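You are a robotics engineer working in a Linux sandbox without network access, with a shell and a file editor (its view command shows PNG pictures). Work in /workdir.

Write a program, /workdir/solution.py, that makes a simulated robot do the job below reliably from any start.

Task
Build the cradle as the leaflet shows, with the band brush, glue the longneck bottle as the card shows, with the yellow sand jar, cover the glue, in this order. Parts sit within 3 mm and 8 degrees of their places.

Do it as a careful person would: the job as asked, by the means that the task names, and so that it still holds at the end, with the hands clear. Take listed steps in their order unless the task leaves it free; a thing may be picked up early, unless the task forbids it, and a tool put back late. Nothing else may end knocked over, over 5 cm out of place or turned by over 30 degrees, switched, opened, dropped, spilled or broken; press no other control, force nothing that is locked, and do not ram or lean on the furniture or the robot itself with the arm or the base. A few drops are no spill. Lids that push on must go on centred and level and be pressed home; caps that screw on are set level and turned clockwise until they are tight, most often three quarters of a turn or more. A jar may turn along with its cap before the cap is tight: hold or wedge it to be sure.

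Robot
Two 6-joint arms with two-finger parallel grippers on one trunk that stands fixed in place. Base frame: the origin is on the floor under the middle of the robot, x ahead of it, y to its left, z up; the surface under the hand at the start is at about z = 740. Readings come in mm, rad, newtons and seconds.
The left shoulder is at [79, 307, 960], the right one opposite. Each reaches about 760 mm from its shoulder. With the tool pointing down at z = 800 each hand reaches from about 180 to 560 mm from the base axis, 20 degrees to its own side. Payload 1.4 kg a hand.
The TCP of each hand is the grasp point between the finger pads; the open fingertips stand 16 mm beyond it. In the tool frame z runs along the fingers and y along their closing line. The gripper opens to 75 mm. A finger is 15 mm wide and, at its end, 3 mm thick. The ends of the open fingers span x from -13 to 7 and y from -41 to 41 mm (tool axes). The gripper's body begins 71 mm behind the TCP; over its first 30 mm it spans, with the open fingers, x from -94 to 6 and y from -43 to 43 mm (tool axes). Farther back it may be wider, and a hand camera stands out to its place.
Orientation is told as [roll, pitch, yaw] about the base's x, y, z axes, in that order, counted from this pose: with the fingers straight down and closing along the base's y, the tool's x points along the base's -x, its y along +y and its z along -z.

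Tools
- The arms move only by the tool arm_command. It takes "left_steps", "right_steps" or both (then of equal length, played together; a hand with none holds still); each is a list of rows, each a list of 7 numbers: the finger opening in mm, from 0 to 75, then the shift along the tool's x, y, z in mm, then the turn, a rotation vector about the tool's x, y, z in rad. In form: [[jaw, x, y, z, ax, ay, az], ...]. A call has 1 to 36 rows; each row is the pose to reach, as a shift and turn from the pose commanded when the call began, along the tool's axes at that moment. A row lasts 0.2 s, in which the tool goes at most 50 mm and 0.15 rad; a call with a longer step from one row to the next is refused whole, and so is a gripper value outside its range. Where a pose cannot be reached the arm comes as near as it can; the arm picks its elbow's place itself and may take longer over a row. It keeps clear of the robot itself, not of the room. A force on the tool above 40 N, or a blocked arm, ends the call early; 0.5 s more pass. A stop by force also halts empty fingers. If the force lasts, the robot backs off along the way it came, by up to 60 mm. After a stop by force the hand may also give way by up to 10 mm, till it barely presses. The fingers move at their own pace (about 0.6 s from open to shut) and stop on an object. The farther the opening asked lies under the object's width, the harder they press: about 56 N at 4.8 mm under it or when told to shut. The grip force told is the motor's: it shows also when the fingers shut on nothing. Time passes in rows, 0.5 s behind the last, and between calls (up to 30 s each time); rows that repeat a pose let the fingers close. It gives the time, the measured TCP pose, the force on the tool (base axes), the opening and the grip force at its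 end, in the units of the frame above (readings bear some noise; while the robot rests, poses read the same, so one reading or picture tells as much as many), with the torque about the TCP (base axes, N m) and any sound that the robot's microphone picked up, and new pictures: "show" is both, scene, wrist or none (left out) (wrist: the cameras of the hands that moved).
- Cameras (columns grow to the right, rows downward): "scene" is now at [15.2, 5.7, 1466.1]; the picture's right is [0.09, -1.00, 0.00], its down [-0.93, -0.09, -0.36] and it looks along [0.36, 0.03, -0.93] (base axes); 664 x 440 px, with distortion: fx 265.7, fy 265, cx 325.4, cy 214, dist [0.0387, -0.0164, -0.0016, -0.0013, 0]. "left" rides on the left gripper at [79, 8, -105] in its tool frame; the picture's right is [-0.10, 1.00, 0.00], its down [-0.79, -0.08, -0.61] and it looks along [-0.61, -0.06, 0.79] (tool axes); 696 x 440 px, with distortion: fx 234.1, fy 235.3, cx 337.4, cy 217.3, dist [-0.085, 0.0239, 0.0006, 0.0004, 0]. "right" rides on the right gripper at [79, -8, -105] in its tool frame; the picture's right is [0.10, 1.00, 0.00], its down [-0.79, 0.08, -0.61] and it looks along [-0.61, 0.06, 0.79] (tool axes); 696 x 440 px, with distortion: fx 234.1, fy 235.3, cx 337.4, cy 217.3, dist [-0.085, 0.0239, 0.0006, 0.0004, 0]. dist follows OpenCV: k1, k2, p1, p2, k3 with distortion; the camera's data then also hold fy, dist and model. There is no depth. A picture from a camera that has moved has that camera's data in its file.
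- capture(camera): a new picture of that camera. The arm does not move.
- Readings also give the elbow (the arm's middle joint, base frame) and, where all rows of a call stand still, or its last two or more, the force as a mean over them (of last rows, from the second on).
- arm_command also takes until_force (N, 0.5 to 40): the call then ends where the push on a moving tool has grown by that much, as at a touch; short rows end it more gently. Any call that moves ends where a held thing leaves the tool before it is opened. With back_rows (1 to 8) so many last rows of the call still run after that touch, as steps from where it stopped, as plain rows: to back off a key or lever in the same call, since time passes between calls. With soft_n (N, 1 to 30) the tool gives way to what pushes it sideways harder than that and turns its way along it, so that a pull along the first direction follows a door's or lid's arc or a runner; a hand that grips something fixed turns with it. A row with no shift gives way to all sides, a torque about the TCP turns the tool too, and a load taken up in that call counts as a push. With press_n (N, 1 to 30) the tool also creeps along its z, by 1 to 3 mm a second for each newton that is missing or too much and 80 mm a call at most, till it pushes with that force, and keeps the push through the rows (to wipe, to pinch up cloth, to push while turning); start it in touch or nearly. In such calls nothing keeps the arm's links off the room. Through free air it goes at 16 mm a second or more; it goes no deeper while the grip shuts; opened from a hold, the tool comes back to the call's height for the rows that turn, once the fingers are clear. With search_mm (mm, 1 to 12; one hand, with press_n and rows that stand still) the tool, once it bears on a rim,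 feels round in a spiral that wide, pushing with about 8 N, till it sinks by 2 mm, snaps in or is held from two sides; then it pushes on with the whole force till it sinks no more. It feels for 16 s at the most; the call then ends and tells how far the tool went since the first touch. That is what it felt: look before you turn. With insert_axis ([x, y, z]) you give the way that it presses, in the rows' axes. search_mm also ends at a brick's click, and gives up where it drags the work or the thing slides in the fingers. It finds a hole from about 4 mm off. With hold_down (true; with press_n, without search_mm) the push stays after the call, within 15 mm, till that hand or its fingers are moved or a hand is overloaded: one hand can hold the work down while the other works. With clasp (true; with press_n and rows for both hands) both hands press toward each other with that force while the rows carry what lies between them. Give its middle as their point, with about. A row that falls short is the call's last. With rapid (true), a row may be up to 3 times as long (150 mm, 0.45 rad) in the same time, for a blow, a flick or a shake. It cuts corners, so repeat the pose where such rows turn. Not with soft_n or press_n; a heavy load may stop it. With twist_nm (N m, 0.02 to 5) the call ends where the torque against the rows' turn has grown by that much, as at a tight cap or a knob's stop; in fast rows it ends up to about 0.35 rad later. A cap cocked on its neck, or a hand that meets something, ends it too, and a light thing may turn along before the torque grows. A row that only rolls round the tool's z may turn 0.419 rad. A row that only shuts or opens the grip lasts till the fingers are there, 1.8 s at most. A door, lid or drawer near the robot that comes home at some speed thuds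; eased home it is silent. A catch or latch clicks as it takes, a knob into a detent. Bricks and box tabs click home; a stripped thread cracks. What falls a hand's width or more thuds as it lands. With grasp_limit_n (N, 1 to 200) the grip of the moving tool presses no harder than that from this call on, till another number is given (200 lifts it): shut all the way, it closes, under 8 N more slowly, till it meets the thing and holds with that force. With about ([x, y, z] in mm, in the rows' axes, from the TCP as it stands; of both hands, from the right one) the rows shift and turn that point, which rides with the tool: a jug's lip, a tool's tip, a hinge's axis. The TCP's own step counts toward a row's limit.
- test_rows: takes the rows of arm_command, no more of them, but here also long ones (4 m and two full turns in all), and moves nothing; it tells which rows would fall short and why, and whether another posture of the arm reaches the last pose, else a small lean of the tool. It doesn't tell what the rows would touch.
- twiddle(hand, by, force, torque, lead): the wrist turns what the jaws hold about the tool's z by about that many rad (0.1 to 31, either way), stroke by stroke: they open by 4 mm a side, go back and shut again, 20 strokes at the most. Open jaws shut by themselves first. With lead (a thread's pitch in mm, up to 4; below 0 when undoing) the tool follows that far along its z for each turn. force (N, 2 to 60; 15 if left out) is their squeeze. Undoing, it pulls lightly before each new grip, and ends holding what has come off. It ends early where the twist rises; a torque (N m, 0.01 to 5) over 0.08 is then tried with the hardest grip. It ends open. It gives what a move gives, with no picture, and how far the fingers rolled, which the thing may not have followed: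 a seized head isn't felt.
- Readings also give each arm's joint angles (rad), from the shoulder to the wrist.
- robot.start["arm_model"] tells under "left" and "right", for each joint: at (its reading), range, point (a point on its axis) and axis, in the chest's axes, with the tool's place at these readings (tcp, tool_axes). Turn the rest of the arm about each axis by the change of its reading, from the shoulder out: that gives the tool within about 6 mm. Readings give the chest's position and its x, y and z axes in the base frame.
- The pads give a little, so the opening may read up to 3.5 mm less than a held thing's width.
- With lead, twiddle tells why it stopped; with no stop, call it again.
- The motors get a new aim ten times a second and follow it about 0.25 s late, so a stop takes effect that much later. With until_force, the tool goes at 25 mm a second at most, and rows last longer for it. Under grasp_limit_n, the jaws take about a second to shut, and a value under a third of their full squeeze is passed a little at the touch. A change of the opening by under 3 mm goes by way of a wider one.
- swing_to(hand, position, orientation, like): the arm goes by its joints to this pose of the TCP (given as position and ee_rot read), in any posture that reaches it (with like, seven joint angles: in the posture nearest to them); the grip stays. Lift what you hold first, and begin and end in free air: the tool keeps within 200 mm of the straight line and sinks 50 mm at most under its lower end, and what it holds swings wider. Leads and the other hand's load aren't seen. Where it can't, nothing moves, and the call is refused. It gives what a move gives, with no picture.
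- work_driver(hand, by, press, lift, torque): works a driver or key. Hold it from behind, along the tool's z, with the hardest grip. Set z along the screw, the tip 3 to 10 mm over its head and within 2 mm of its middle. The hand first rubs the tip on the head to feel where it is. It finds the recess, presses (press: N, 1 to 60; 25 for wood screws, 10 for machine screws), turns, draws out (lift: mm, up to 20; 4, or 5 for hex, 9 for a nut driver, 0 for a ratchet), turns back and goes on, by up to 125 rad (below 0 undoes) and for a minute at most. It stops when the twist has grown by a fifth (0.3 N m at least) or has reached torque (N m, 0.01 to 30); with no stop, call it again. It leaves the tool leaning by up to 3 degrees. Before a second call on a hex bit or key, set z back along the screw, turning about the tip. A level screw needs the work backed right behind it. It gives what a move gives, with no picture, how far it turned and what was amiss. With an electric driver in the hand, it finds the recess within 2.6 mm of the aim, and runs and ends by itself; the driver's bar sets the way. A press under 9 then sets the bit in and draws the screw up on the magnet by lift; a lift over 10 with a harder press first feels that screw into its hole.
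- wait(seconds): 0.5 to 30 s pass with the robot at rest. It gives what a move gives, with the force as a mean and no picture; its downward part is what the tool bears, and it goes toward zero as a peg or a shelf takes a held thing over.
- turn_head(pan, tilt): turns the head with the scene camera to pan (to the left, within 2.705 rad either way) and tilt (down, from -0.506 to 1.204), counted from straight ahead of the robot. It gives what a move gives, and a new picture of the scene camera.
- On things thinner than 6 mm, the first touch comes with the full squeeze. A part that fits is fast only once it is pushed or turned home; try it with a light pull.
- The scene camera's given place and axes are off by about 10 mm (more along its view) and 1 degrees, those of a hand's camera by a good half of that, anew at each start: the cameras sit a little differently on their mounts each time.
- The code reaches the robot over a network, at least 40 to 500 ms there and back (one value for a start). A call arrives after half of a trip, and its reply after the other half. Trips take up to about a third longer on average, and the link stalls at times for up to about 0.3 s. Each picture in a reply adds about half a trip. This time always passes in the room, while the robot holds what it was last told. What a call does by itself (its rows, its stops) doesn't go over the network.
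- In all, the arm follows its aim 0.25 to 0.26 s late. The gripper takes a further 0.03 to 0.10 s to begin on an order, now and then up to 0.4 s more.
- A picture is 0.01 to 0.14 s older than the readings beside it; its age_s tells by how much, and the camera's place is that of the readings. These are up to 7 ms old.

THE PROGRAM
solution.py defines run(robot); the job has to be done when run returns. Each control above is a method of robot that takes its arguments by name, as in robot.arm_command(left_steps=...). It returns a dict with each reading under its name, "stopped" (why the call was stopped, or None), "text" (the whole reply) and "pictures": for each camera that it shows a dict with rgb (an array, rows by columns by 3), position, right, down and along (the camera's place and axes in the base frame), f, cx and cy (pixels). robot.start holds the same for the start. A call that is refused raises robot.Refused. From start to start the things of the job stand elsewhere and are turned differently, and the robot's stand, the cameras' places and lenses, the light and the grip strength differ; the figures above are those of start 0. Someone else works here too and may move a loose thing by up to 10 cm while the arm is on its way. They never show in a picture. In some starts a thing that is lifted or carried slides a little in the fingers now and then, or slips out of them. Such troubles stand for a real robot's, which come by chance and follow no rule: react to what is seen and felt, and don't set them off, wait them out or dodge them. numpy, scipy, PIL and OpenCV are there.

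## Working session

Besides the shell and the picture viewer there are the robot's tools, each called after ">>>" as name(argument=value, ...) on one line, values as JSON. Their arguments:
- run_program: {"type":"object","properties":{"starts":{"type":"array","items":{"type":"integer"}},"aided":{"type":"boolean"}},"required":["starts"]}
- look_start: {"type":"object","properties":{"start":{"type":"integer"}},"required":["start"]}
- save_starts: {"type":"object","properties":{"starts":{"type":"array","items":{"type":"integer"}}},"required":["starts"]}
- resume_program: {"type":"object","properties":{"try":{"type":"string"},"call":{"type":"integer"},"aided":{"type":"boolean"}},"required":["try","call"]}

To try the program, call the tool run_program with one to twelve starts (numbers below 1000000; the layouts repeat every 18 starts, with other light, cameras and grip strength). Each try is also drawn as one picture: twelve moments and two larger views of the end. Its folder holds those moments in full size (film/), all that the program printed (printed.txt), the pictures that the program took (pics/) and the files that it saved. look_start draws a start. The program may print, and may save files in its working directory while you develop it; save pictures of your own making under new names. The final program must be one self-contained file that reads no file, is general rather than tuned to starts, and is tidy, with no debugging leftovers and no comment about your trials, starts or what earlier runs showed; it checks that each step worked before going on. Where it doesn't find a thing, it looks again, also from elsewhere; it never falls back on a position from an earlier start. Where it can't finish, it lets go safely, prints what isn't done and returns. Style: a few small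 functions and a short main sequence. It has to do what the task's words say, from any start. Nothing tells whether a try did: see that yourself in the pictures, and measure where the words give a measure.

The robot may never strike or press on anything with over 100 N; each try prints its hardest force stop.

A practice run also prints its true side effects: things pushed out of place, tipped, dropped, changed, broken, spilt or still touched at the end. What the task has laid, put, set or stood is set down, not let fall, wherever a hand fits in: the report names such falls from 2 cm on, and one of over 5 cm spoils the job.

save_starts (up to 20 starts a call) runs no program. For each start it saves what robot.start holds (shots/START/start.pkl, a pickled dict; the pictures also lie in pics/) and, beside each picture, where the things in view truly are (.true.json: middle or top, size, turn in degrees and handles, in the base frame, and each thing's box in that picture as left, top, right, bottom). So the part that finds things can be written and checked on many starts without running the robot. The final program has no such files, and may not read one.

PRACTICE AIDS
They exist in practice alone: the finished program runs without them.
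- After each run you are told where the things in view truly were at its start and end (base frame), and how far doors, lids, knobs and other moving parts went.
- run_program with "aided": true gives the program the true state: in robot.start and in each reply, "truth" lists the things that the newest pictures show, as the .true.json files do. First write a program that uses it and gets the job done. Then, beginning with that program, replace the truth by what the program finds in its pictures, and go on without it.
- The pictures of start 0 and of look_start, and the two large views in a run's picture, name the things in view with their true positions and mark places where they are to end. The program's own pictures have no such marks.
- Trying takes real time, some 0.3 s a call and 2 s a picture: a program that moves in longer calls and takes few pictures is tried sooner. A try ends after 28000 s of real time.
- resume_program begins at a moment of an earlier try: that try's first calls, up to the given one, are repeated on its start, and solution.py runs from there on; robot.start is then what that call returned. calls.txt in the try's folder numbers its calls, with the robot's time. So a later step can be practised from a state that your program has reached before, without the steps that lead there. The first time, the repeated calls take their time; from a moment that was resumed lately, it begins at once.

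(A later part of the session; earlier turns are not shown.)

```bash
cd /workdir && cat src/e_plan.py src/f_bench.py src/g_handle.py
```

```text
# ---------------------------------------------------------------- keeping clear

HAND_BALLS = np.array([(x, y, -80, 20) for x in (-76, -44, -12) for y in (-24, 0, 24)]
                      + [(-44, 0, -120, 38), (-44, 0, -166, 42), (82, 0, -112, 22), (40, 0, -125, 16)], float)
FINGER_CUTS = resample(FINGER, FINGER[:, 0], (-55, -40, -26, -12, -5, 1.5, 8, 15.4))
EYE = np.array([79, 0, -105.0])
PARKED = {"left": shift(230, 390, 975) @ DOWN, "right": shift(230, -470, 975) @ DOWN}


def up(height, pose):
    return shift(z=height) @ pose


def balls_at(pose, balls):
    return np.c_[apply(pose, balls[:, :3]), balls[:, 3]]


def hand_balls(opening):
    rings = np.concatenate([finger_rings(FINGER_CUTS, opening, side) for side in (1, -1)])
    points = np.r_[rings[:, 1:].reshape(-1, 3), rings[:, 2:].mean(1)]
    heels = [(x, side * (opening / 2 + 17), -55, 8) for x in (-90, -68, -46, -24) for side in (1, -1)]
    return np.r_[HAND_BALLS, heels, np.pad(points, ((0, 0), (0, 1)))]


def finger_boxes(opening):
    return np.concatenate([block(back, front, -opening / 2 - outer, opening / 2 + outer, z, z_next).boxes
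                           for (z, back, front, _, outer), z_next in zip(FINGER_CUTS, FINGER_CUTS[1:, 0])])


def link_balls(poses):
    elbow, wrist = poses[2:4, :3, 3]
    return np.c_[wrist + np.linspace(0, 1, 5)[:, None] * (elbow - wrist), np.full(5, 48)]


class Space:
    """What an arm has to keep clear of: the things on the table, the fixtures, and the other arm all along its sweep."""

    def __init__(self, arm, ignore=(), opening=None, elbow_room=10):
        self.arm, other = arm, arm.other
        things = [frame for frame in arm.tool.room.frames if isinstance(frame, Thing) and frame not in (arm.held, *ignore)]
        postures = [other.foot.pose @ chain(angles) for angles in (other.angles, *other.sweep)]
        bodies = [(thing.solid.boxes, inv(thing.pose)) for thing in things]
        bodies += [(finger_boxes(other.opening), inv(poses[-1])) for poses in postures]
        boxes = np.concatenate([boxes for boxes, _ in bodies])
        views = np.array([shift(*-box[0]) @ view for boxes, view in bodies for box in boxes])
        self.turns, self.shifts = views[:, :3, :3].transpose(0, 2, 1), views[:, None, :3, 3]
        self.halves, self.round = boxes[:, 1:2], boxes[:, 2:]
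        self.others = np.concatenate([*map(link_balls, postures), *(balls_at(poses[-1], HAND_BALLS) for poses in postures)])
        self.balls = hand_balls(arm.opening if opening is None else opening)
        if arm.held and arm.held not in ignore:
            self.balls = np.r_[self.balls, np.pad(apply(arm.held.local, arm.held.solid.points), ((0, 0), (0, 1)))]
        self.margins = np.full((5 + len(self.balls), len(self.others)), elbow_room)
        self.margins[:5] = self.margins[:, :5 * len(postures)] = 60

    def distances(self, points):
        offsets = abs(points @ self.turns + self.shifts)
        offsets = np.where(self.round, norm(offsets * self.round, axis=2, keepdims=True), offsets) - self.halves
        outside = np.sqrt((np.maximum(offsets, 0) ** 2 * (1 - self.round / 2)).sum(2))
        return (outside + np.minimum(offsets.max(2), 0)).min(0)

    def clearance(self, angles):
        poses = self.arm.foot.pose @ chain(angles)
        balls = np.r_[link_balls(poses), balls_at(poses[-1], self.balls)]
        apart = norm(balls[:, None, :3] - self.others[:, :3], axis=2) - self.others[:, 3] - self.margins
        return (np.minimum(self.distances(balls[:, :3]), apart.min(1)) - balls[:, 3]).min()

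    def strain(self, *poses):
        """How awkward these poses of the tool are; infinite if one is out of reach or blocked."""
        way = [self.arm.solve(pose) for pose in poses]
        if any(angles is None for angles in way):
            return np.inf
        clearance, leeway = min(map(self.clearance, way)), min(map(self.arm.leeway, way))
        return np.inf if clearance < 0 else 12 / (min(clearance, 20) + 1) + 0.3 / min(leeway, 0.7)

    def route(self, goal, allowed):
        """A clear way to these joint angles, raised as far as is needed."""
        start = self.arm.angles
        ends = self.clearance(start), self.clearance(goal)
        for attempt in range(150):
            shares = np.array([0, 1]) + RANDOM.uniform(0, 0.35, 2) * (1, -1)
            rises = np.outer(RANDOM.uniform(0.3, 1, 2), (0, -1, 0, 1, 0, 0)) * min(0.03 * attempt, 0.45)
            vias = start + np.outer(shares, goal - start) + rises + RANDOM.normal(size=(2, 6)) * min(0.004 * attempt, 0.3)
            corners = np.array([start, *vias, goal])
            marks = np.r_[0, (abs(np.diff(corners, axis=0)) * (450, 450, 350, 240, 170, 120)).max(1).cumsum()]
            along = np.linspace(0, marks[-1], int(marks[-1] / 15) + 2)
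            needs = np.minimum(22, np.minimum(ends[0] + 0.2 * along, ends[1] + 0.2 * along[::-1])) - 3
            way = resample(corners, marks, along)
            if all(self.arm.leeway(angles) > 0 and allowed(self.arm.foot.pose @ chain(angles)[-1])
                   and self.clearance(angles) > need for angles, need in zip(way[1:], needs[1:])):
                return way[1:]
        raise Trouble(f"no clear way for the {self.arm.name} arm")


def travel(arm, pose, pace=0.8, allowed=lambda pose: True):
    goal = arm.solve(pose, 0.01)
    if goal is None:
        raise Trouble(f"a place is out of the {arm.name} arm's reach")
    if abs(goal - arm.angles).max() > 0.01:
        arm.follow(Space(arm).route(goal, allowed), pace)


def park(arm):
    if norm(arm.tool.place - PARKED[arm.name][:3, 3]) > 25:
        travel(arm, PARKED[arm.name])


def cheapest(options, strain):
    """Of the options, each a cost and a choice, the least sum of cost and strain and its choice."""
    least, best = np.inf, None
    for cost, choice in sorted(options, key=lambda option: option[0]):
        if cost + 1 < least and (total := cost + strain(choice)) < least:
            least, best = total, choice
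    return least, best


def easiest(options, strain, what):
    least, best = cheapest(options, strain)
    if best is None:
        raise Trouble(f"found no way to {what}")
    print('  easiest', what, round(least, 2))  # DEBUG
    return best


def face(arm, thing, side=UP, distance=210):
    """Brings the hand's camera to where it sees the thing, as nearly as may be along the line `side`."""
    corners = apply(thing.pose, thing.solid.points)
    middle, triangles = (corners.min(0) + corners.max(0)) / 2, thing.room.triangles(but=(thing, arm.tool))
    space, options = Space(arm, opening=75, elbow_room=65), []
    for yaw, rise, far in itertools.product(range(0, 360, 20), (25, 40, 60, 80), (0, 50, 100, 160)):
        sight = shift(*middle) @ rz(yaw) @ ry(rise - 90) @ shift(z=distance + far)
        options.append((6 * (1 - abs(sight[:3, 2] @ side)) + far / 80 + RANDOM.random() / 2, sight @ ry(14) @ DOWN @ shift(*-EYE)))

    def strain(pose):
        cost, eye = space.strain(pose, up(-15, pose)), apply(pose, EYE)
        return cost + (cost < np.inf and 5 * hidden(corners - eye, triangles - eye).mean())

    pose = easiest(options, strain, f"see the {thing.name}")
    if not arm.held:
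        arm.jaw = 75
    travel(arm, pose)

# ---------------------------------------------------------------- things and their grips

Grip = collections.namedtuple("Grip", "cost pose width opening")
ALONG, ACROSS, ALL_ROUND = (0, 180), (90, -90), range(0, 360, 10)
ONE_WAY, EITHER_WAY = [np.eye(4)], [np.eye(4), rz(180)]
ROLLED, SPUN = [rx(roll) for roll in ALL_ROUND], [rz(yaw) for yaw in ALL_ROUND]


def grips(place, width, yaws, pitches=range(-40, 41, 10), rolls=(0,), backs=(0,), play=16, cost=0):
    """Grips down the z axis of a place: rolled about a round thing's axis, pitched about the closing line, drawn back."""
    return [Grip(cost + (pitch / 35) ** 2 + (back - backs[0]) / 2, place @ rx(roll) @ rz(yaw) @ ry(pitch) @ shift(z=back) @ DOWN,
                 width, min(75, width + play)) for roll, yaw, pitch, back in itertools.product(rolls, yaws, pitches, backs)]


def edge_grips(place, width, yaws, back):
    """Grips across a plate that lies on either face."""
    return [grip for side in (90, -90) for grip in grips(place @ ry(side), width, yaws, (-10, 0, 10), backs=(back, back + 2))]


def patch(colour, corner, opposite):
    """Points in a box of a thing that show this colour."""
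    return colour, np.add(corner, RANDOM.random((20, 3)) * np.subtract(opposite, corner))


FLAT, LOOSE = spread(8, 0.05, 0.02, 5), spread(5, 7, 7, 6)
ON_FOOT_OR_FACE = [np.eye(4), shift(z=4) @ ry(90)]


class Thing(Frame):
    """A thing on the table.

    It lies in one of its `rests`, give or take `slack`, and looks the same in all its `twins` poses.
    Its `spare` grips only serve to hand it over.
    """

    def __init__(self, room, name, solid, patches=(), grips=(), spare=(), rests=ONE_WAY, slack=LOOSE,
                 twins=EITHER_WAY, weight=0.2, middle=(0, 0, 0)):
        super().__init__(room, name, solid)
        self.patches, self.grips, self.spare, self.rests, self.slack = patches, grips, spare, rests, slack
        self.twins, self.weight, self.middle = twins, weight, middle

    def with_load(self):
        """The thing and all that it bears."""
        return [self] + [part for other in self.room.frames if other.parent is self for part in other.with_load()]


class Bench:
    """The robot, all things of the job, and how far the job has got."""

    def __init__(self, robot):
        self.robot, self.room = robot, Room()
        self.arms = self.left, self.right = Arm(robot, self.room, "left", 1), Arm(robot, self.room, "right", -1)
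        self.left.other, self.right.other = self.right, self.left
        self.head, self.table_corners = Frame(self.room, "head"), None
        self.add_cradle_parts(functools.partial(Thing, self.room))
        self.add_other_things(functools.partial(Thing, self.room))
        self.knob_grip, self.glued, self.sanded, self.tilt = None, [], [], 110
        self.pushes = np.array([(-0.9, 0, -1.5), (0.7, 0, -1.5)])

    def add_cradle_parts(self, thing):
        steep = range(-30, 31, 15)
        self.bed = thing("bed", BED, [patch("brown", (-145, -68, 0), (145, 68, 0))],
                         grips(shift(-3.5, 0, 8), 30, ACROSS, range(-20, 21, 10), play=8),
                         rests=[shift(z=16)], slack=FLAT, twins=ONE_WAY, weight=4, middle=(-4, 0, -8))
        self.cheeks = [thing("cheek", CHEEK, [patch("wood", (0, -38, 10), (0, 38, 27))], grips(shift(z=31), 9, ACROSS),
                             [grip for y in (32, -32) for grip in edge_grips(shift(0, y, 21), 41.7, ACROSS, 12)],
                             ON_FOOT_OR_FACE) for _ in range(2)]
        self.rollers = [thing("roller", ROLLER, [patch("red", (-38, -5, 0), (38, 5, 0))],
                              grips(shift(), 22, ALONG, steep, ALL_ROUND, (3, 7, 10)), rests=[shift(z=11)],
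                              twins=[way @ roll for way in EITHER_WAY for roll in ROLLED], weight=0.4) for _ in range(2)]
        self.pan = thing("pan", PAN, [patch("grey", (-25, -45, 15), (25, 45, 15))],
                         [grip for way in EITHER_WAY for grip in grips(way @ shift(30.4, 0, 22), 1.5, ACROSS)
                          + grips(way @ shift(0, 51.4, 22), 1.5, ALONG)], weight=0.4)
        self.guard = thing("guard", GUARD, [patch("white", (0, -33, 20), (0, 33, 88))], grips(shift(z=72), 5, ACROSS),
                           edge_grips(shift(z=30), 74.2, ALONG, 14), ON_FOOT_OR_FACE)
        self.fork = thing("fork", FORK, [patch("wood", (0, -25, 12), (0, 25, 48))], grips(shift(z=42), 9, ACROSS),
                          edge_grips(shift(z=20), 59.6, ALONG, 12), ON_FOOT_OR_FACE)
        self.stop = thing("end stop", STOP, [patch("wood", (0, -19, 12), (0, 19, 46))], grips(shift(z=70), 10, ACROSS),
                          edge_grips(shift(z=30), 47.4, ALONG, 12), ON_FOOT_OR_FACE)
        self.bottle = thing("bottle", BOTTLE, [patch("green", (10, -12, 0), (150, 12, 0))],
                            grips(shift(90), 60, ALONG, steep, ALL_ROUND), rests=[shift(z=30)],
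                            twins=ROLLED, weight=2, middle=(95, 0, 0))
        crank_grips = (grips(shift(23.5), 23.6, [0], (-15, -30), ALL_ROUND, (6, 9))
                       + grips(shift(32), 23.6, [180], (10, 0, -15), ALL_ROUND, (6, 9))
                       + grips(shift(63, 27.2), 13.6, [0], (0, 15, 30), ALL_ROUND, (0, 10)))
        self.crank = thing("crank", CRANK, [patch("brown", (17, -6, 0), (38, 6, 0)), patch("wood", (43, 0, 0), (46, 30, 0)),
                                            patch("red", (53, 25, 0), (70, 29, 0))],
                           crank_grips, list(crank_grips), [shift(z=14) @ rx(roll) for roll in (-5, 45, 135, 185)],
                           np.array([5, 5, 6, 0.3, 0.2, 0.1]), ROLLED)

    def add_other_things(self, thing):
        self.brush = thing("brush", BRUSH, [patch("teal", (-48, 0, 0), (70, 0, 0))],
                           grips(shift(-6), 7.6, [0], [25], ALL_ROUND, (3, 14.5)), rests=[shift(z=4)], twins=ROLLED)
        self.glue_jar = thing("glue jar", GLUE_JAR, [patch("white", (-20, -20, 70), (20, 20, 80))], slack=FLAT, twins=SPUN)
        self.sand_jar = thing("sand jar", SAND_JAR, [patch("yellow", (-11, -11, 8), (11, 11, 18))],
                              grips(shift(z=57), 45.6, ALL_ROUND, (-60, 42, 50)), slack=FLAT,
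                              twins=SPUN, weight=1.3, middle=(0, 0, 30))
        self.parts_tray = thing("parts tray", tray(149.5), [patch("dark", (-120, -140, 6), (120, 40, 6))], slack=FLAT, twins=ONE_WAY)
        self.bottle_tray = thing("bottle tray", tray(80), [patch("dark", (-120, -72, 6), (120, -10, 6))], slack=FLAT, twins=ONE_WAY)
        self.leaflet = thing("leaflet", sign(210, 260, 30), [patch("white", (0.58 * z, -200, z), (0.58 * z, 200, z)) for z in (12, 250)])
        self.card = thing("card", sign(120, 208, 30), [patch("green", (0.58 * z, 30, z), (0.58 * z, 100, z)) for z in (32, 120)])
        self.fixtures = thing("fixtures", (block(-200, 155, -430, 430, 0, 897) + block(0, 2000, -2000, 2000, 0, TABLE)).unmarked())
        self.fixtures.assume(None, np.eye(4), np.zeros(6))
# ---------------------------------------------------------------- handling things

SLIDE = np.array([2.5, 0.3, 5, 1 * DEG, 3 * DEG, 1 * DEG])


def slant(pose):
    """The cost of a pose of the tool whose closing line is not level."""
    return 6 * pose[2, 1] ** 2 + 9 * (pose[2, 2] > -0.2)


def near_things(arm, thing):
    """The thing and those that rest on the same support within sight."""
    support = thing.parent if isinstance(thing.parent, Thing) else thing
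    return [thing] + [other for other in thing.room.frames if other is not thing and support in (other, other.parent)
                      and norm(other.place - arm.tool.place) < 260]


def refit(thing, pictures, doubt, about=None):
    """Fits a thing that has most likely stayed where it was, but may have moved by about `doubt`; tells if it was seen."""
    room = thing.room
    start = best = room.state()
    most = 0
    for moved, order in ((0, 1), (1, 1), (1, -1)):
        room.restore(start)
        thing.doubt(doubt * max(moved, 0.1), about)
        share = np.mean([picture.fit(*thing.with_load()) for picture in pictures[::order]]) - 0.06 * moved
        if share > most:
            most, best = share, room.state()
        if most > 0.75:
            break
    room.restore(best)
    return most > 0


def placing(arm, thing, seats, lift):
    """A function that tells for a grip the strain at the handiest of these seats."""
    space = functools.cache(lambda width: Space(arm, [thing], width + 10))

    def strain(grip):
        options = [(slant(pose), pose) for pose in seats @ grip.pose if slant(pose) < 3]
        return cheapest(options, lambda pose: space(grip.width).strain(up(7, pose), up(lift, pose)))[0]
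    return strain


def gripping(arm, thing, grips, onward, lift):
    """The options of these grips and their strain, with the strain of what follows."""
    space = functools.cache(lambda opening: Space(arm, [thing] * (thing.solid is BED), opening))
    pose, lying = thing.pose, thing is not arm.other.held

    def strain(grip):
        tool = pose @ grip.pose
        cost = space(grip.opening).strain(tool, tool @ shift(z=-50), up(lift, tool))
        return cost + (cost < np.inf and onward(grip))
    return [(grip.cost + cost, grip) for grip in grips if (cost := lying * slant(pose @ grip.pose)) < 3], strain


def grasp(arm, thing, grips, onward=lambda grip: 0, lift=0):
    """Shuts the fingers on a thing, looking at it on the way."""
    def choose():
        return easiest(*gripping(arm, thing, grips, onward, lift), f"grip the {thing.name}")

    grip, arm.jaw = choose(), 75
    views = [(-rise / 5, up(rise, thing.pose @ grip.pose @ shift(z=-50))) for rise in (0, 20, 40)]
    travel(arm, easiest(views, Space(arm, opening=75).strain, f"come near the {thing.name}"))
    picture = arm.look()
    picture.fit(*near_things(arm, thing))
    if not refit(thing, [picture], spread(4, 2, 2, 4)):
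        raise Trouble(f"the {thing.name} is not where it was")
    grip = choose()
    arm.jaw = grip.opening
    travel(arm, thing.pose @ grip.pose @ shift(z=-45))
    if not arm.look().fit(thing):
        raise Trouble(f"the {thing.name} is not where it was")
    arm.slide(thing.pose @ grip.pose @ shift(z=-35), thing.pose @ grip.pose, pace=0.15)
    arm.look().fit(thing)
    arm.trim(thing.pose @ grip.pose, loose=arm.tool.pose[:3, 2], within=0.9)
    arm.grip(0, grasp_limit_n=50)
    if abs(arm.opening - grip.width + 1) > 4:
        raise Trouble(f"missed the {thing.name}")


def take(arm, thing):
    thing.attach(arm.tool)
    thing.doubt(spread(1, 1, 1, 1.5), arm.tool)
    arm.held = thing


def pick(arm, thing, grips, onward, lift):
    grasp(arm, thing, grips, onward, lift)
    take(arm, thing)
    arm.slide(up(lift, arm.tool.pose))


def let_go(arm, back=45):
    """Stops pushing, opens the fingers and draws them back."""
    arm.held = None
    arm.follow([arm.angles])
    arm.jaw = min(75, arm.opening + 13)
    arm.send(arm.steps([arm.angles] * 4))
    arm.slide(arm.tool.pose @ shift(z=-back), pace=0.3)


def release(arm, support):
    arm.held.attach(support)
    arm.held.doubt(spread(1.5, 3, 2, 1.5))
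    let_go(arm)


def hand_over(giver, onward):
    """Passes the held thing to the other hand in the air."""
    thing, taker, readings, space = giver.held, giver.other, giver.joints.readings, Space(giver)
    costs = {id(grip): onward(grip) for grip in thing.grips}
    useful = [grip._replace(cost=grip.cost + costs[id(grip)]) for grip in thing.grips if costs[id(grip)] < np.inf]

    def strain(pose):
        cost = space.strain(pose, pose @ shift(z=-60))
        if cost < np.inf:
            giver.joints.readings = giver.solve(pose) - giver.joints.local
            cost += cheapest(*gripping(taker, thing, useful, lambda grip: 0, 0))[0]
            giver.joints.readings = readings
        return cost

    offers = [(0, shift(410, 0, 980) @ rz(-giver.side * way) @ ry(-lean) @ rz(spin) @ DOWN)
              for way in (50, 90) for lean in (50, 80) for spin in range(-135, 136, 45)]
    travel(giver, easiest(offers, strain, f"hand the {thing.name} over"))
    thing.doubt(SLIDE / 2, giver.tool)
    grasp(taker, thing, useful)
    take(taker, thing)
    let_go(giver, 55)
    park(giver)


def fetch(thing, seats, *arms, lift=35):
    """Gets the thing into one of these hands, held so that it can go to one of the seats; returns that arm."""
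    for arm in arms:
        if arm.held is thing:
            return arm
    onward = {arm: placing(arm, thing, np.array(seats), lift) for arm in arms}
    plans = [(0, (arm, thing.grips, onward[arm])) for arm in arms] + [(15, (arm.other, thing.spare, lambda grip: 0)) for arm in arms]
    if arms[0].other.held is thing:
        arm, grips = arms[0].other, thing.spare
    else:
        arm, grips, then = easiest(plans, lambda plan: cheapest(*gripping(plan[0], thing, *plan[1:], lift))[0], f"pick the {thing.name} up")
        pick(arm, thing, grips, then, lift)
    if grips is thing.grips:
        return arm
    hand_over(arm, onward[arm.other])
    return arm.other


def measure(arm, support):
    """Finds where the held thing is against its support, from both hands' cameras."""
    pictures = [arm.look(), arm.other.look()]
    if not refit(support, pictures, spread(3, 0.1, 0.1, 1)):
        raise Trouble(f"the {support.name} is not where it was")
    if not refit(arm.held, pictures, SLIDE, arm.tool):
        raise Trouble(f"the {arm.held.name} is not seen in the hand")
    return pictures[0]


def bring(arm, support, seats, hover):
    """Carries the held thing near the handiest of its seats, with the other hand watching; returns that seat."""
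    thing, grip = arm.held, inv(arm.held.local)
    space, base = Space(arm, [thing], arm.opening + 10), support.pose
    seat = easiest([(slant(base @ seat @ grip), seat) for seat in seats],
                   lambda seat: space.strain(base @ hover @ seat @ grip, up(7, base @ seat @ grip)), f"bring the {thing.name}")
    travel(arm, base @ hover @ seat @ grip)
    face(arm.other, thing, arm.tool.pose[:3, 1])
    return seat
```

```bash
cd /workdir && cat src/h_find.py src/i_build.py
```

```text
# ---------------------------------------------------------------- finding things

def look_round(bench, pan):
    data = bench.robot.turn_head(pan=pan, tilt=1.05)["pictures"]["scene"]
    pose = shift(*data["position"])
    pose[:3, :3] = Rotation.from_matrix(np.c_[data["right"], data["down"], data["along"]]).as_matrix()
    bench.head.assume(None, pose, spread(10, 15, 1, 1))
    return Picture(bench.head, data)


def see_table(bench, picture):
    """Finds the edges of the blue table top, and takes all beyond its left edge for a wall."""
    mask = cv2.morphologyEx(np.uint8(picture.mask("blue")), cv2.MORPH_OPEN, np.ones((5, 5)))
    if mask.sum() < 2000:
        raise Trouble("the table is not seen")
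    eye = picture.camera.place
    places = eye + picture.rays(np.argwhere(mask)[:, ::-1]) * (TABLE - eye[2])
    bench.table_corners = np.percentile(places[:, :2], (0.5, 99.5), axis=0)
    bench.fixtures.solid += block(-200, 2000, bench.table_corners[1, 1], 2000, 0, 2000).unmarked()


def from_above(thing, rest):
    """Short pieces of the edges that a resting thing and its load show from above, and their patches."""
    parts = [(part, rest @ inv(thing.pose) @ part.pose) for part in thing.with_load()]
    edges = []
    for part, pose in parts:
        facing = part.solid.edges[:, 2:] @ pose[2, :3]
        edges += list(apply(pose, part.solid.edges[(facing.max(1) > 0.01) & ((facing.min(1) <= 0.01) | part.solid.sharp), :2]))
    starts, ends = np.array(edges).transpose(1, 0, 2)
    lengths = norm(ends - starts, axis=1)
    marks = np.linspace(0, lengths.sum(), 70, endpoint=False)
    which = np.searchsorted(lengths.cumsum(), marks)
    along = unit(ends - starts)[which]
    points = ends[which] - along * (lengths.cumsum()[which] - marks)[:, None]
    return points, points + along, [(colour, apply(pose, spots)) for part, pose in parts for colour, spots in part.patches]


def placed(places, points):
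    """The points for each place on the table, given as x, y and yaw."""
    flat = (points[..., 0] + 1j * points[..., 1]) * np.exp(1j * places[:, 2:]) + places[:, :1] + 1j * places[:, 1:2]
    return np.stack(np.broadcast_arrays(flat.real, flat.imag, TABLE + points[..., 2]), -1)


def settle(picture, rays, starts, ends, patches):
    """Throws many copies of a shape onto these lines of sight and lets the best of them climb; returns scores and places."""
    def rate(places, blur):
        pixels = picture.pixels(placed(places, starts))
        normals = (picture.pixels(placed(places, ends)) - pixels)[..., ::-1] * (1, -1)
        colours = np.mean([picture.colour_share(colour, placed(places, spots)) for colour, spots in patches], 0)
        return picture.edge_score(pixels, normals, blur) * (0.15 + colours ** 2)

    eye, places = picture.camera.place, np.c_[np.zeros((12000, 2)), RANDOM.uniform(0, 2 * np.pi, 12000)]
    spots = placed(places, RANDOM.choice(patches[0][1], (len(places), 1)))[:, 0]
    places[:, :2] = (eye + RANDOM.choice(rays, len(places)) * (spots[:, 2:] - eye[2]) - spots)[:, :2]
    step = (eye[2] - TABLE) / picture.focus[0] / np.array([1, 1, norm(starts[:, :2], axis=1).mean()])
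    scores = rate(places, 8) + rate(places, 4)
    for blur, keep in ((8, 900), (4, 600), (4, 400), (4, 300), (2, 200), (2, 150), (1, 100), (1, 100)):
        places = places[np.argsort(-scores)[:keep], None] + RANDOM.normal(size=(keep, 10, 3)) * step * np.linspace(0, blur, 10)[:, None]
        scores = rate(places.reshape(-1, 3), blur).reshape(keep, -1)
        places, scores = places[range(keep), scores.argmax(1)], scores.max(1)
    return zip(scores, places)


def likely_poses(bench, picture, thing, corners, apart):
    """Where a thing may lie between these corners, best first, and this far apart."""
    eye, (colour, spots) = picture.camera.place, thing.patches[0]
    known = bench.room.triangles(but=(bench.bed, bench.parts_tray, bench.bottle_tray, *thing.with_load())) - eye

    def open_rays(pixels):
        """The lines of sight that reach the table between the corners and meet no known thing."""
        rays = picture.rays(pixels) if len(pixels) else np.zeros((0, 3))
        sights = rays * (TABLE + 1 - eye[2])
        places = (eye + sights)[:, :2]
        return rays[((places > corners[0]) & (places < corners[1])).all(1) & ~hidden(sights, known)]

    rays = open_rays(RANDOM.permutation(np.argwhere(picture.mask(colour)))[:12000, ::-1])
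    tries = [(score, shift(x, y, TABLE) @ turn(2, yaw) @ rest) for rest in thing.rests if len(rays)
             for score, (x, y, yaw) in settle(picture, rays, *from_above(thing, rest))]
    poses = []
    for score, pose in sorted(tries, key=lambda entry: -entry[0]):
        if (score > 0.15 and len(poses) < 5 and all(misfit(thing, pose, other) > apart for other in poses)
                and len(open_rays(picture.pixels(apply(pose, spots)))) > 0.4 * len(spots)):
            poses.append(pose)
            SCORES.append(round(score, 2))  # DEBUG
    return poses


def misfit(thing, pose, other):
    """How far apart two poses of a thing are, unless it looks the same in them."""
    points = thing.solid.points[::len(thing.solid.points) // 20 + 1]
    return norm((pose @ thing.twins - other) @ np.c_[points, np.ones(len(points))].T, axis=1).mean(1).min()
SCORES = []  # DEBUG


def pack_trays(bench):
    """Expects each part in the rests that its tray has for it."""
    for part, rest in zip((*bench.cheeks, bench.stop, bench.fork, bench.guard, *bench.rollers),
                          (shift(-95, 75, 6), shift(-40, 75, 6), shift(15, 75, 6), shift(75, 75, 6),
                           shift(-62, -2, 6) @ rz(90), shift(-62, -105, 22), shift(-62, -50, 22))):
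        part.assume(bench.parts_tray, rest, spread(0.5, 0.2, 0.5, 0.5))
    bench.bottle.assume(bench.bottle_tray, shift(-116, 28, 39), spread(0.7, 0.3, 0.3, 0.3))
    bench.brush.assume(bench.bottle_tray, BRUSH_REST, spread(0.7, 0.3, 0.7, 0.3))
BRUSH_REST = shift(-42.4, -45, 25.3)
# ---------------------------------------------------------------- building the cradle

ROLLER_WAY = [shift(z=27), shift(-4, 0, 27) @ ry(6), shift(-4, 0, 19) @ ry(6), shift(1, 0, 19) @ ry(6), shift(1, 0, 15), shift(z=15)]
BOTTLE_WAY = [shift(4, 0, 22), shift(4, 0, 8), shift(2, 0, 6)]
BOTTLE_SEAT = shift(-128.6, 0, 53)
CRANK_SEAT = shift(213.3)


def bed_way(arm, goal):
    """Poses of the held bed from where it is to the goal, as low over the table as the other things allow."""
    bed, space = arm.held, Space(arm)
    start, rim = np.r_[bed.place[:2], heading(bed.pose[:, 0])], BED.points[BED.points[:, 2] < -1]
    turns = wrapped(heading(goal[:, 0]) - start[2])
    for attempt in range(900):
        lift = (4, 20, 36)[attempt // 300]
        corners = np.linspace(start, np.r_[goal[:2, 3], start[2] + turns - attempt % 2 * np.copysign(360, turns)], 5)
        corners[1:-1] += (RANDOM.normal(size=3) + 0.5 * RANDOM.normal(size=(3, 3))) * (40, 20, 15) * min(1, attempt % 300 / 40)
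        poses = [shift(x, y, TABLE + 16 + lift) @ rz(yaw) for x, y, yaw in resample(corners, range(5), np.linspace(0, 4, 41))]
        if all(arm.solve(pose @ inv(bed.local)) is not None and space.distances(apply(pose, rim)).min() > min(lift - 1, 8)
               for pose in poses[2:]):
            print('   bed way', attempt)  # DEBUG
            return poses
    raise Trouble("no room to turn the bed")


def set_bed(bench, goal):
    bed = bench.bed
    arm = fetch(bed, [goal], *bench.arms, lift=4)
    arm.slide(*[pose @ inv(bed.local) for pose in bed_way(arm, goal)], pace=0.5)
    arm.press(goal @ inv(bed.local), (0, 0, 0), -4 * UP)
    release(arm, None)
    bed.assume(None, shift(*bed.place[:2], TABLE + 16) @ rz(heading(bed.pose[:, 0])), spread(4, 0.05, 0.02, 2))
    if not arm.look().fit(bed):
        raise Trouble("the bed is not where it was set down")


def sink(arm, bed, seat, half):
    """Sets the held part's foot, of this half size, into its slot: one corner first, then along to the slot's end, then down."""
    thing = arm.held
    camera, grip = apply(inv(thing.pose), [arm.camera.place, arm.tool.place])
    way = np.sign(np.where(abs(grip) > 25, -grip, camera) * half)
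    corner, axes = way * half, (bed.pose @ seat)[:3, :3]
    slopes = way * 5 / (2 * np.array(half) - 5) / DEG
    tilt = shift(*corner) @ rx(-slopes[1]) @ ry(slopes[0]) @ shift(*-corner)

    def goal(height, inset=0, tilt=tilt):
        return bed.pose @ seat @ shift(*(height * UP - inset * way)) @ tilt @ inv(thing.local)

    def press(pose, force, point, height):
        for shake in (None, 4 * axes[:, 0]):
            arm.press(pose, apply(thing.local, (0, 0, 0)), axes @ force, shake)
            print('   press', height, apply(inv(bed.pose @ seat) @ thing.pose, point) - point, rel(bed.pose @ seat, thing.pose))  # DEBUG
            if apply(inv(bed.pose @ seat) @ thing.pose, point)[2] < height:
                break

    arm.slide(goal(17, 5))
    measure(arm, bed)
    arm.trim(goal(14, 5), apply(thing.local, corner))
    print('   trim', rel(goal(14, 5) @ thing.local, thing.pose))  # DEBUG
    press(goal(4, 5), -1.5 * UP, corner, 7)
    press(goal(3, -1), 1.5 * (way - UP), -corner, 8.5)
    press(goal(0, 0, np.eye(4)), 0.5 * way - 2.5 * UP, np.zeros(3), 2)


def lay(arm, bed, seat, way):
    """Lays the held round thing into its bearings, by way of these offsets along the bed's axes."""
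    thing, middle = arm.held, seat[:3, 3]

    def goal(offset=np.eye(4)):
        return bed.pose @ shift(*middle) @ offset @ shift(*-middle) @ seat @ inv(thing.local)

    arm.slide(goal(way[0]))
    measure(arm, bed)
    arm.trim(goal(way[0]))
    arm.slide(*map(goal, way[1:]), pace=0.06)
    arm.trim(goal(way[-1]))
    print('   trim', rel(goal(way[-1]) @ thing.local, thing.pose))  # DEBUG
    arm.slide(goal(), pace=0.06)
    if (inv(bed.pose) @ thing.pose)[2, 3] > middle[2] + 3:
        arm.press(goal(), (0, 0, 0), -1.5 * UP)
    print('   down', rel(goal() @ thing.local, thing.pose))  # DEBUG


def sits(thing, seat, within):
    """Whether the thing is this close to its seat, in any of its twin poses."""
    ends = thing.solid.points * ((1, 0, 0) if len(thing.twins) > 2 else 1)
    return norm(apply(thing.pose, ends) - apply(seat, ends), axis=1).mean() < within


def set_part(bench, thing, seat, put, how):
    """Puts a part into its seat in the bed and checks that it sits."""
    bed, lift = bench.bed, 55 if thing is bench.bottle else 38
    seats = seat @ thing.twins
    arm = fetch(thing, bed.pose @ seats, *bench.arms, lift=lift)
    seat = bring(arm, bed, seats, shift(4, 0, lift))
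    measure(arm, bed)
    put(arm, bed, seat, how)
    if not sits(thing, bed.pose @ seat, 6):
        raise Trouble(f"the {thing.name} did not go home")
    release(arm, bed)
    pictures = [arm.other.look(), arm.look()]
    refit(bed, pictures, spread(3, 0.1, 0.1, 1))
    thing.assume(bed, seat, spread(0.5, 0.3, 1, 0.5))
    if not (refit(thing, pictures, spread(3, 5, 4, 3), bed) and sits(thing, bed.pose @ seat, 3)):
        raise Trouble(f"the {thing.name} does not sit in its place")
    print('   sits', rel(bed.pose @ seat, thing.pose))  # DEBUG


def press_crank(arm, bottle, seat):
    """Pushes the held crank into the bottle, which the other hand holds against it; tells if it clicked."""
    crank, holder, axis = arm.held, arm.other, bottle.pose[:3, 0]
    tip = crank.local[:3, 3]

    def goal(out):
        return bottle.pose @ shift(out) @ seat @ inv(crank.local)

    arm.slide(goal(17), pace=0.06)
    arm.trim(goal(17), tip, axis, 0.5)
    print('   trim', rel(bottle.pose @ seat, crank.pose))  # DEBUG
    arm.slide(goal(4), pace=0.05)
    print('   in', rel(bottle.pose @ seat, crank.pose), tr('crank', 'longn'))  # DEBUG
    if (inv(bottle.pose @ seat) @ crank.pose)[0, 3] > 10:
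        return False
    home, hold = arm.straight(goal(0), goal(0))[-1:] * 3, [holder.angles] * 3
    for force in np.arange(2, 15, 1.5):
        reply = arm.send(arm.steps(home, (tip, -force * axis)), holder.steps(hold, ((0, 0, 0), (force + 1) * axis - 3 * UP)))
        print('   push', force, rel(bottle.pose @ seat, crank.pose), tr('crank', 'longn', 'stop'))  # DEBUG
        if reply.get("heard") in ("snap", "click"):
            break
    arm.send(arm.steps(home), holder.steps(hold))
    return reply.get("heard") in ("snap", "click")


def set_crank(bench):
    bed, bottle, crank = bench.bed, bench.bottle, bench.crank
    seats = CRANK_SEAT @ crank.twins
    arm = fetch(crank, bottle.pose @ seats, bench.left)
    seat = bring(arm, bottle, seats, shift(35))
    measure(arm, bed)
    arm.slide(bottle.pose @ shift(24) @ seat @ inv(crank.local))
    measure(arm, bed)
    grasp(arm.other, bottle, grips(shift(95), 60, [0], (-15, -25), ALL_ROUND))
    checkpoint(bench, 'crank')  # DEBUG
    for _ in range(3):
        measure(arm, bottle)
        if press_crank(arm, bottle, seat):
            break
        arm.slide(bottle.pose @ shift(24) @ seat @ inv(crank.local))
    else:
        raise Trouble("the crank did not click")
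    release(arm, bottle)
    let_go(arm.other)
```

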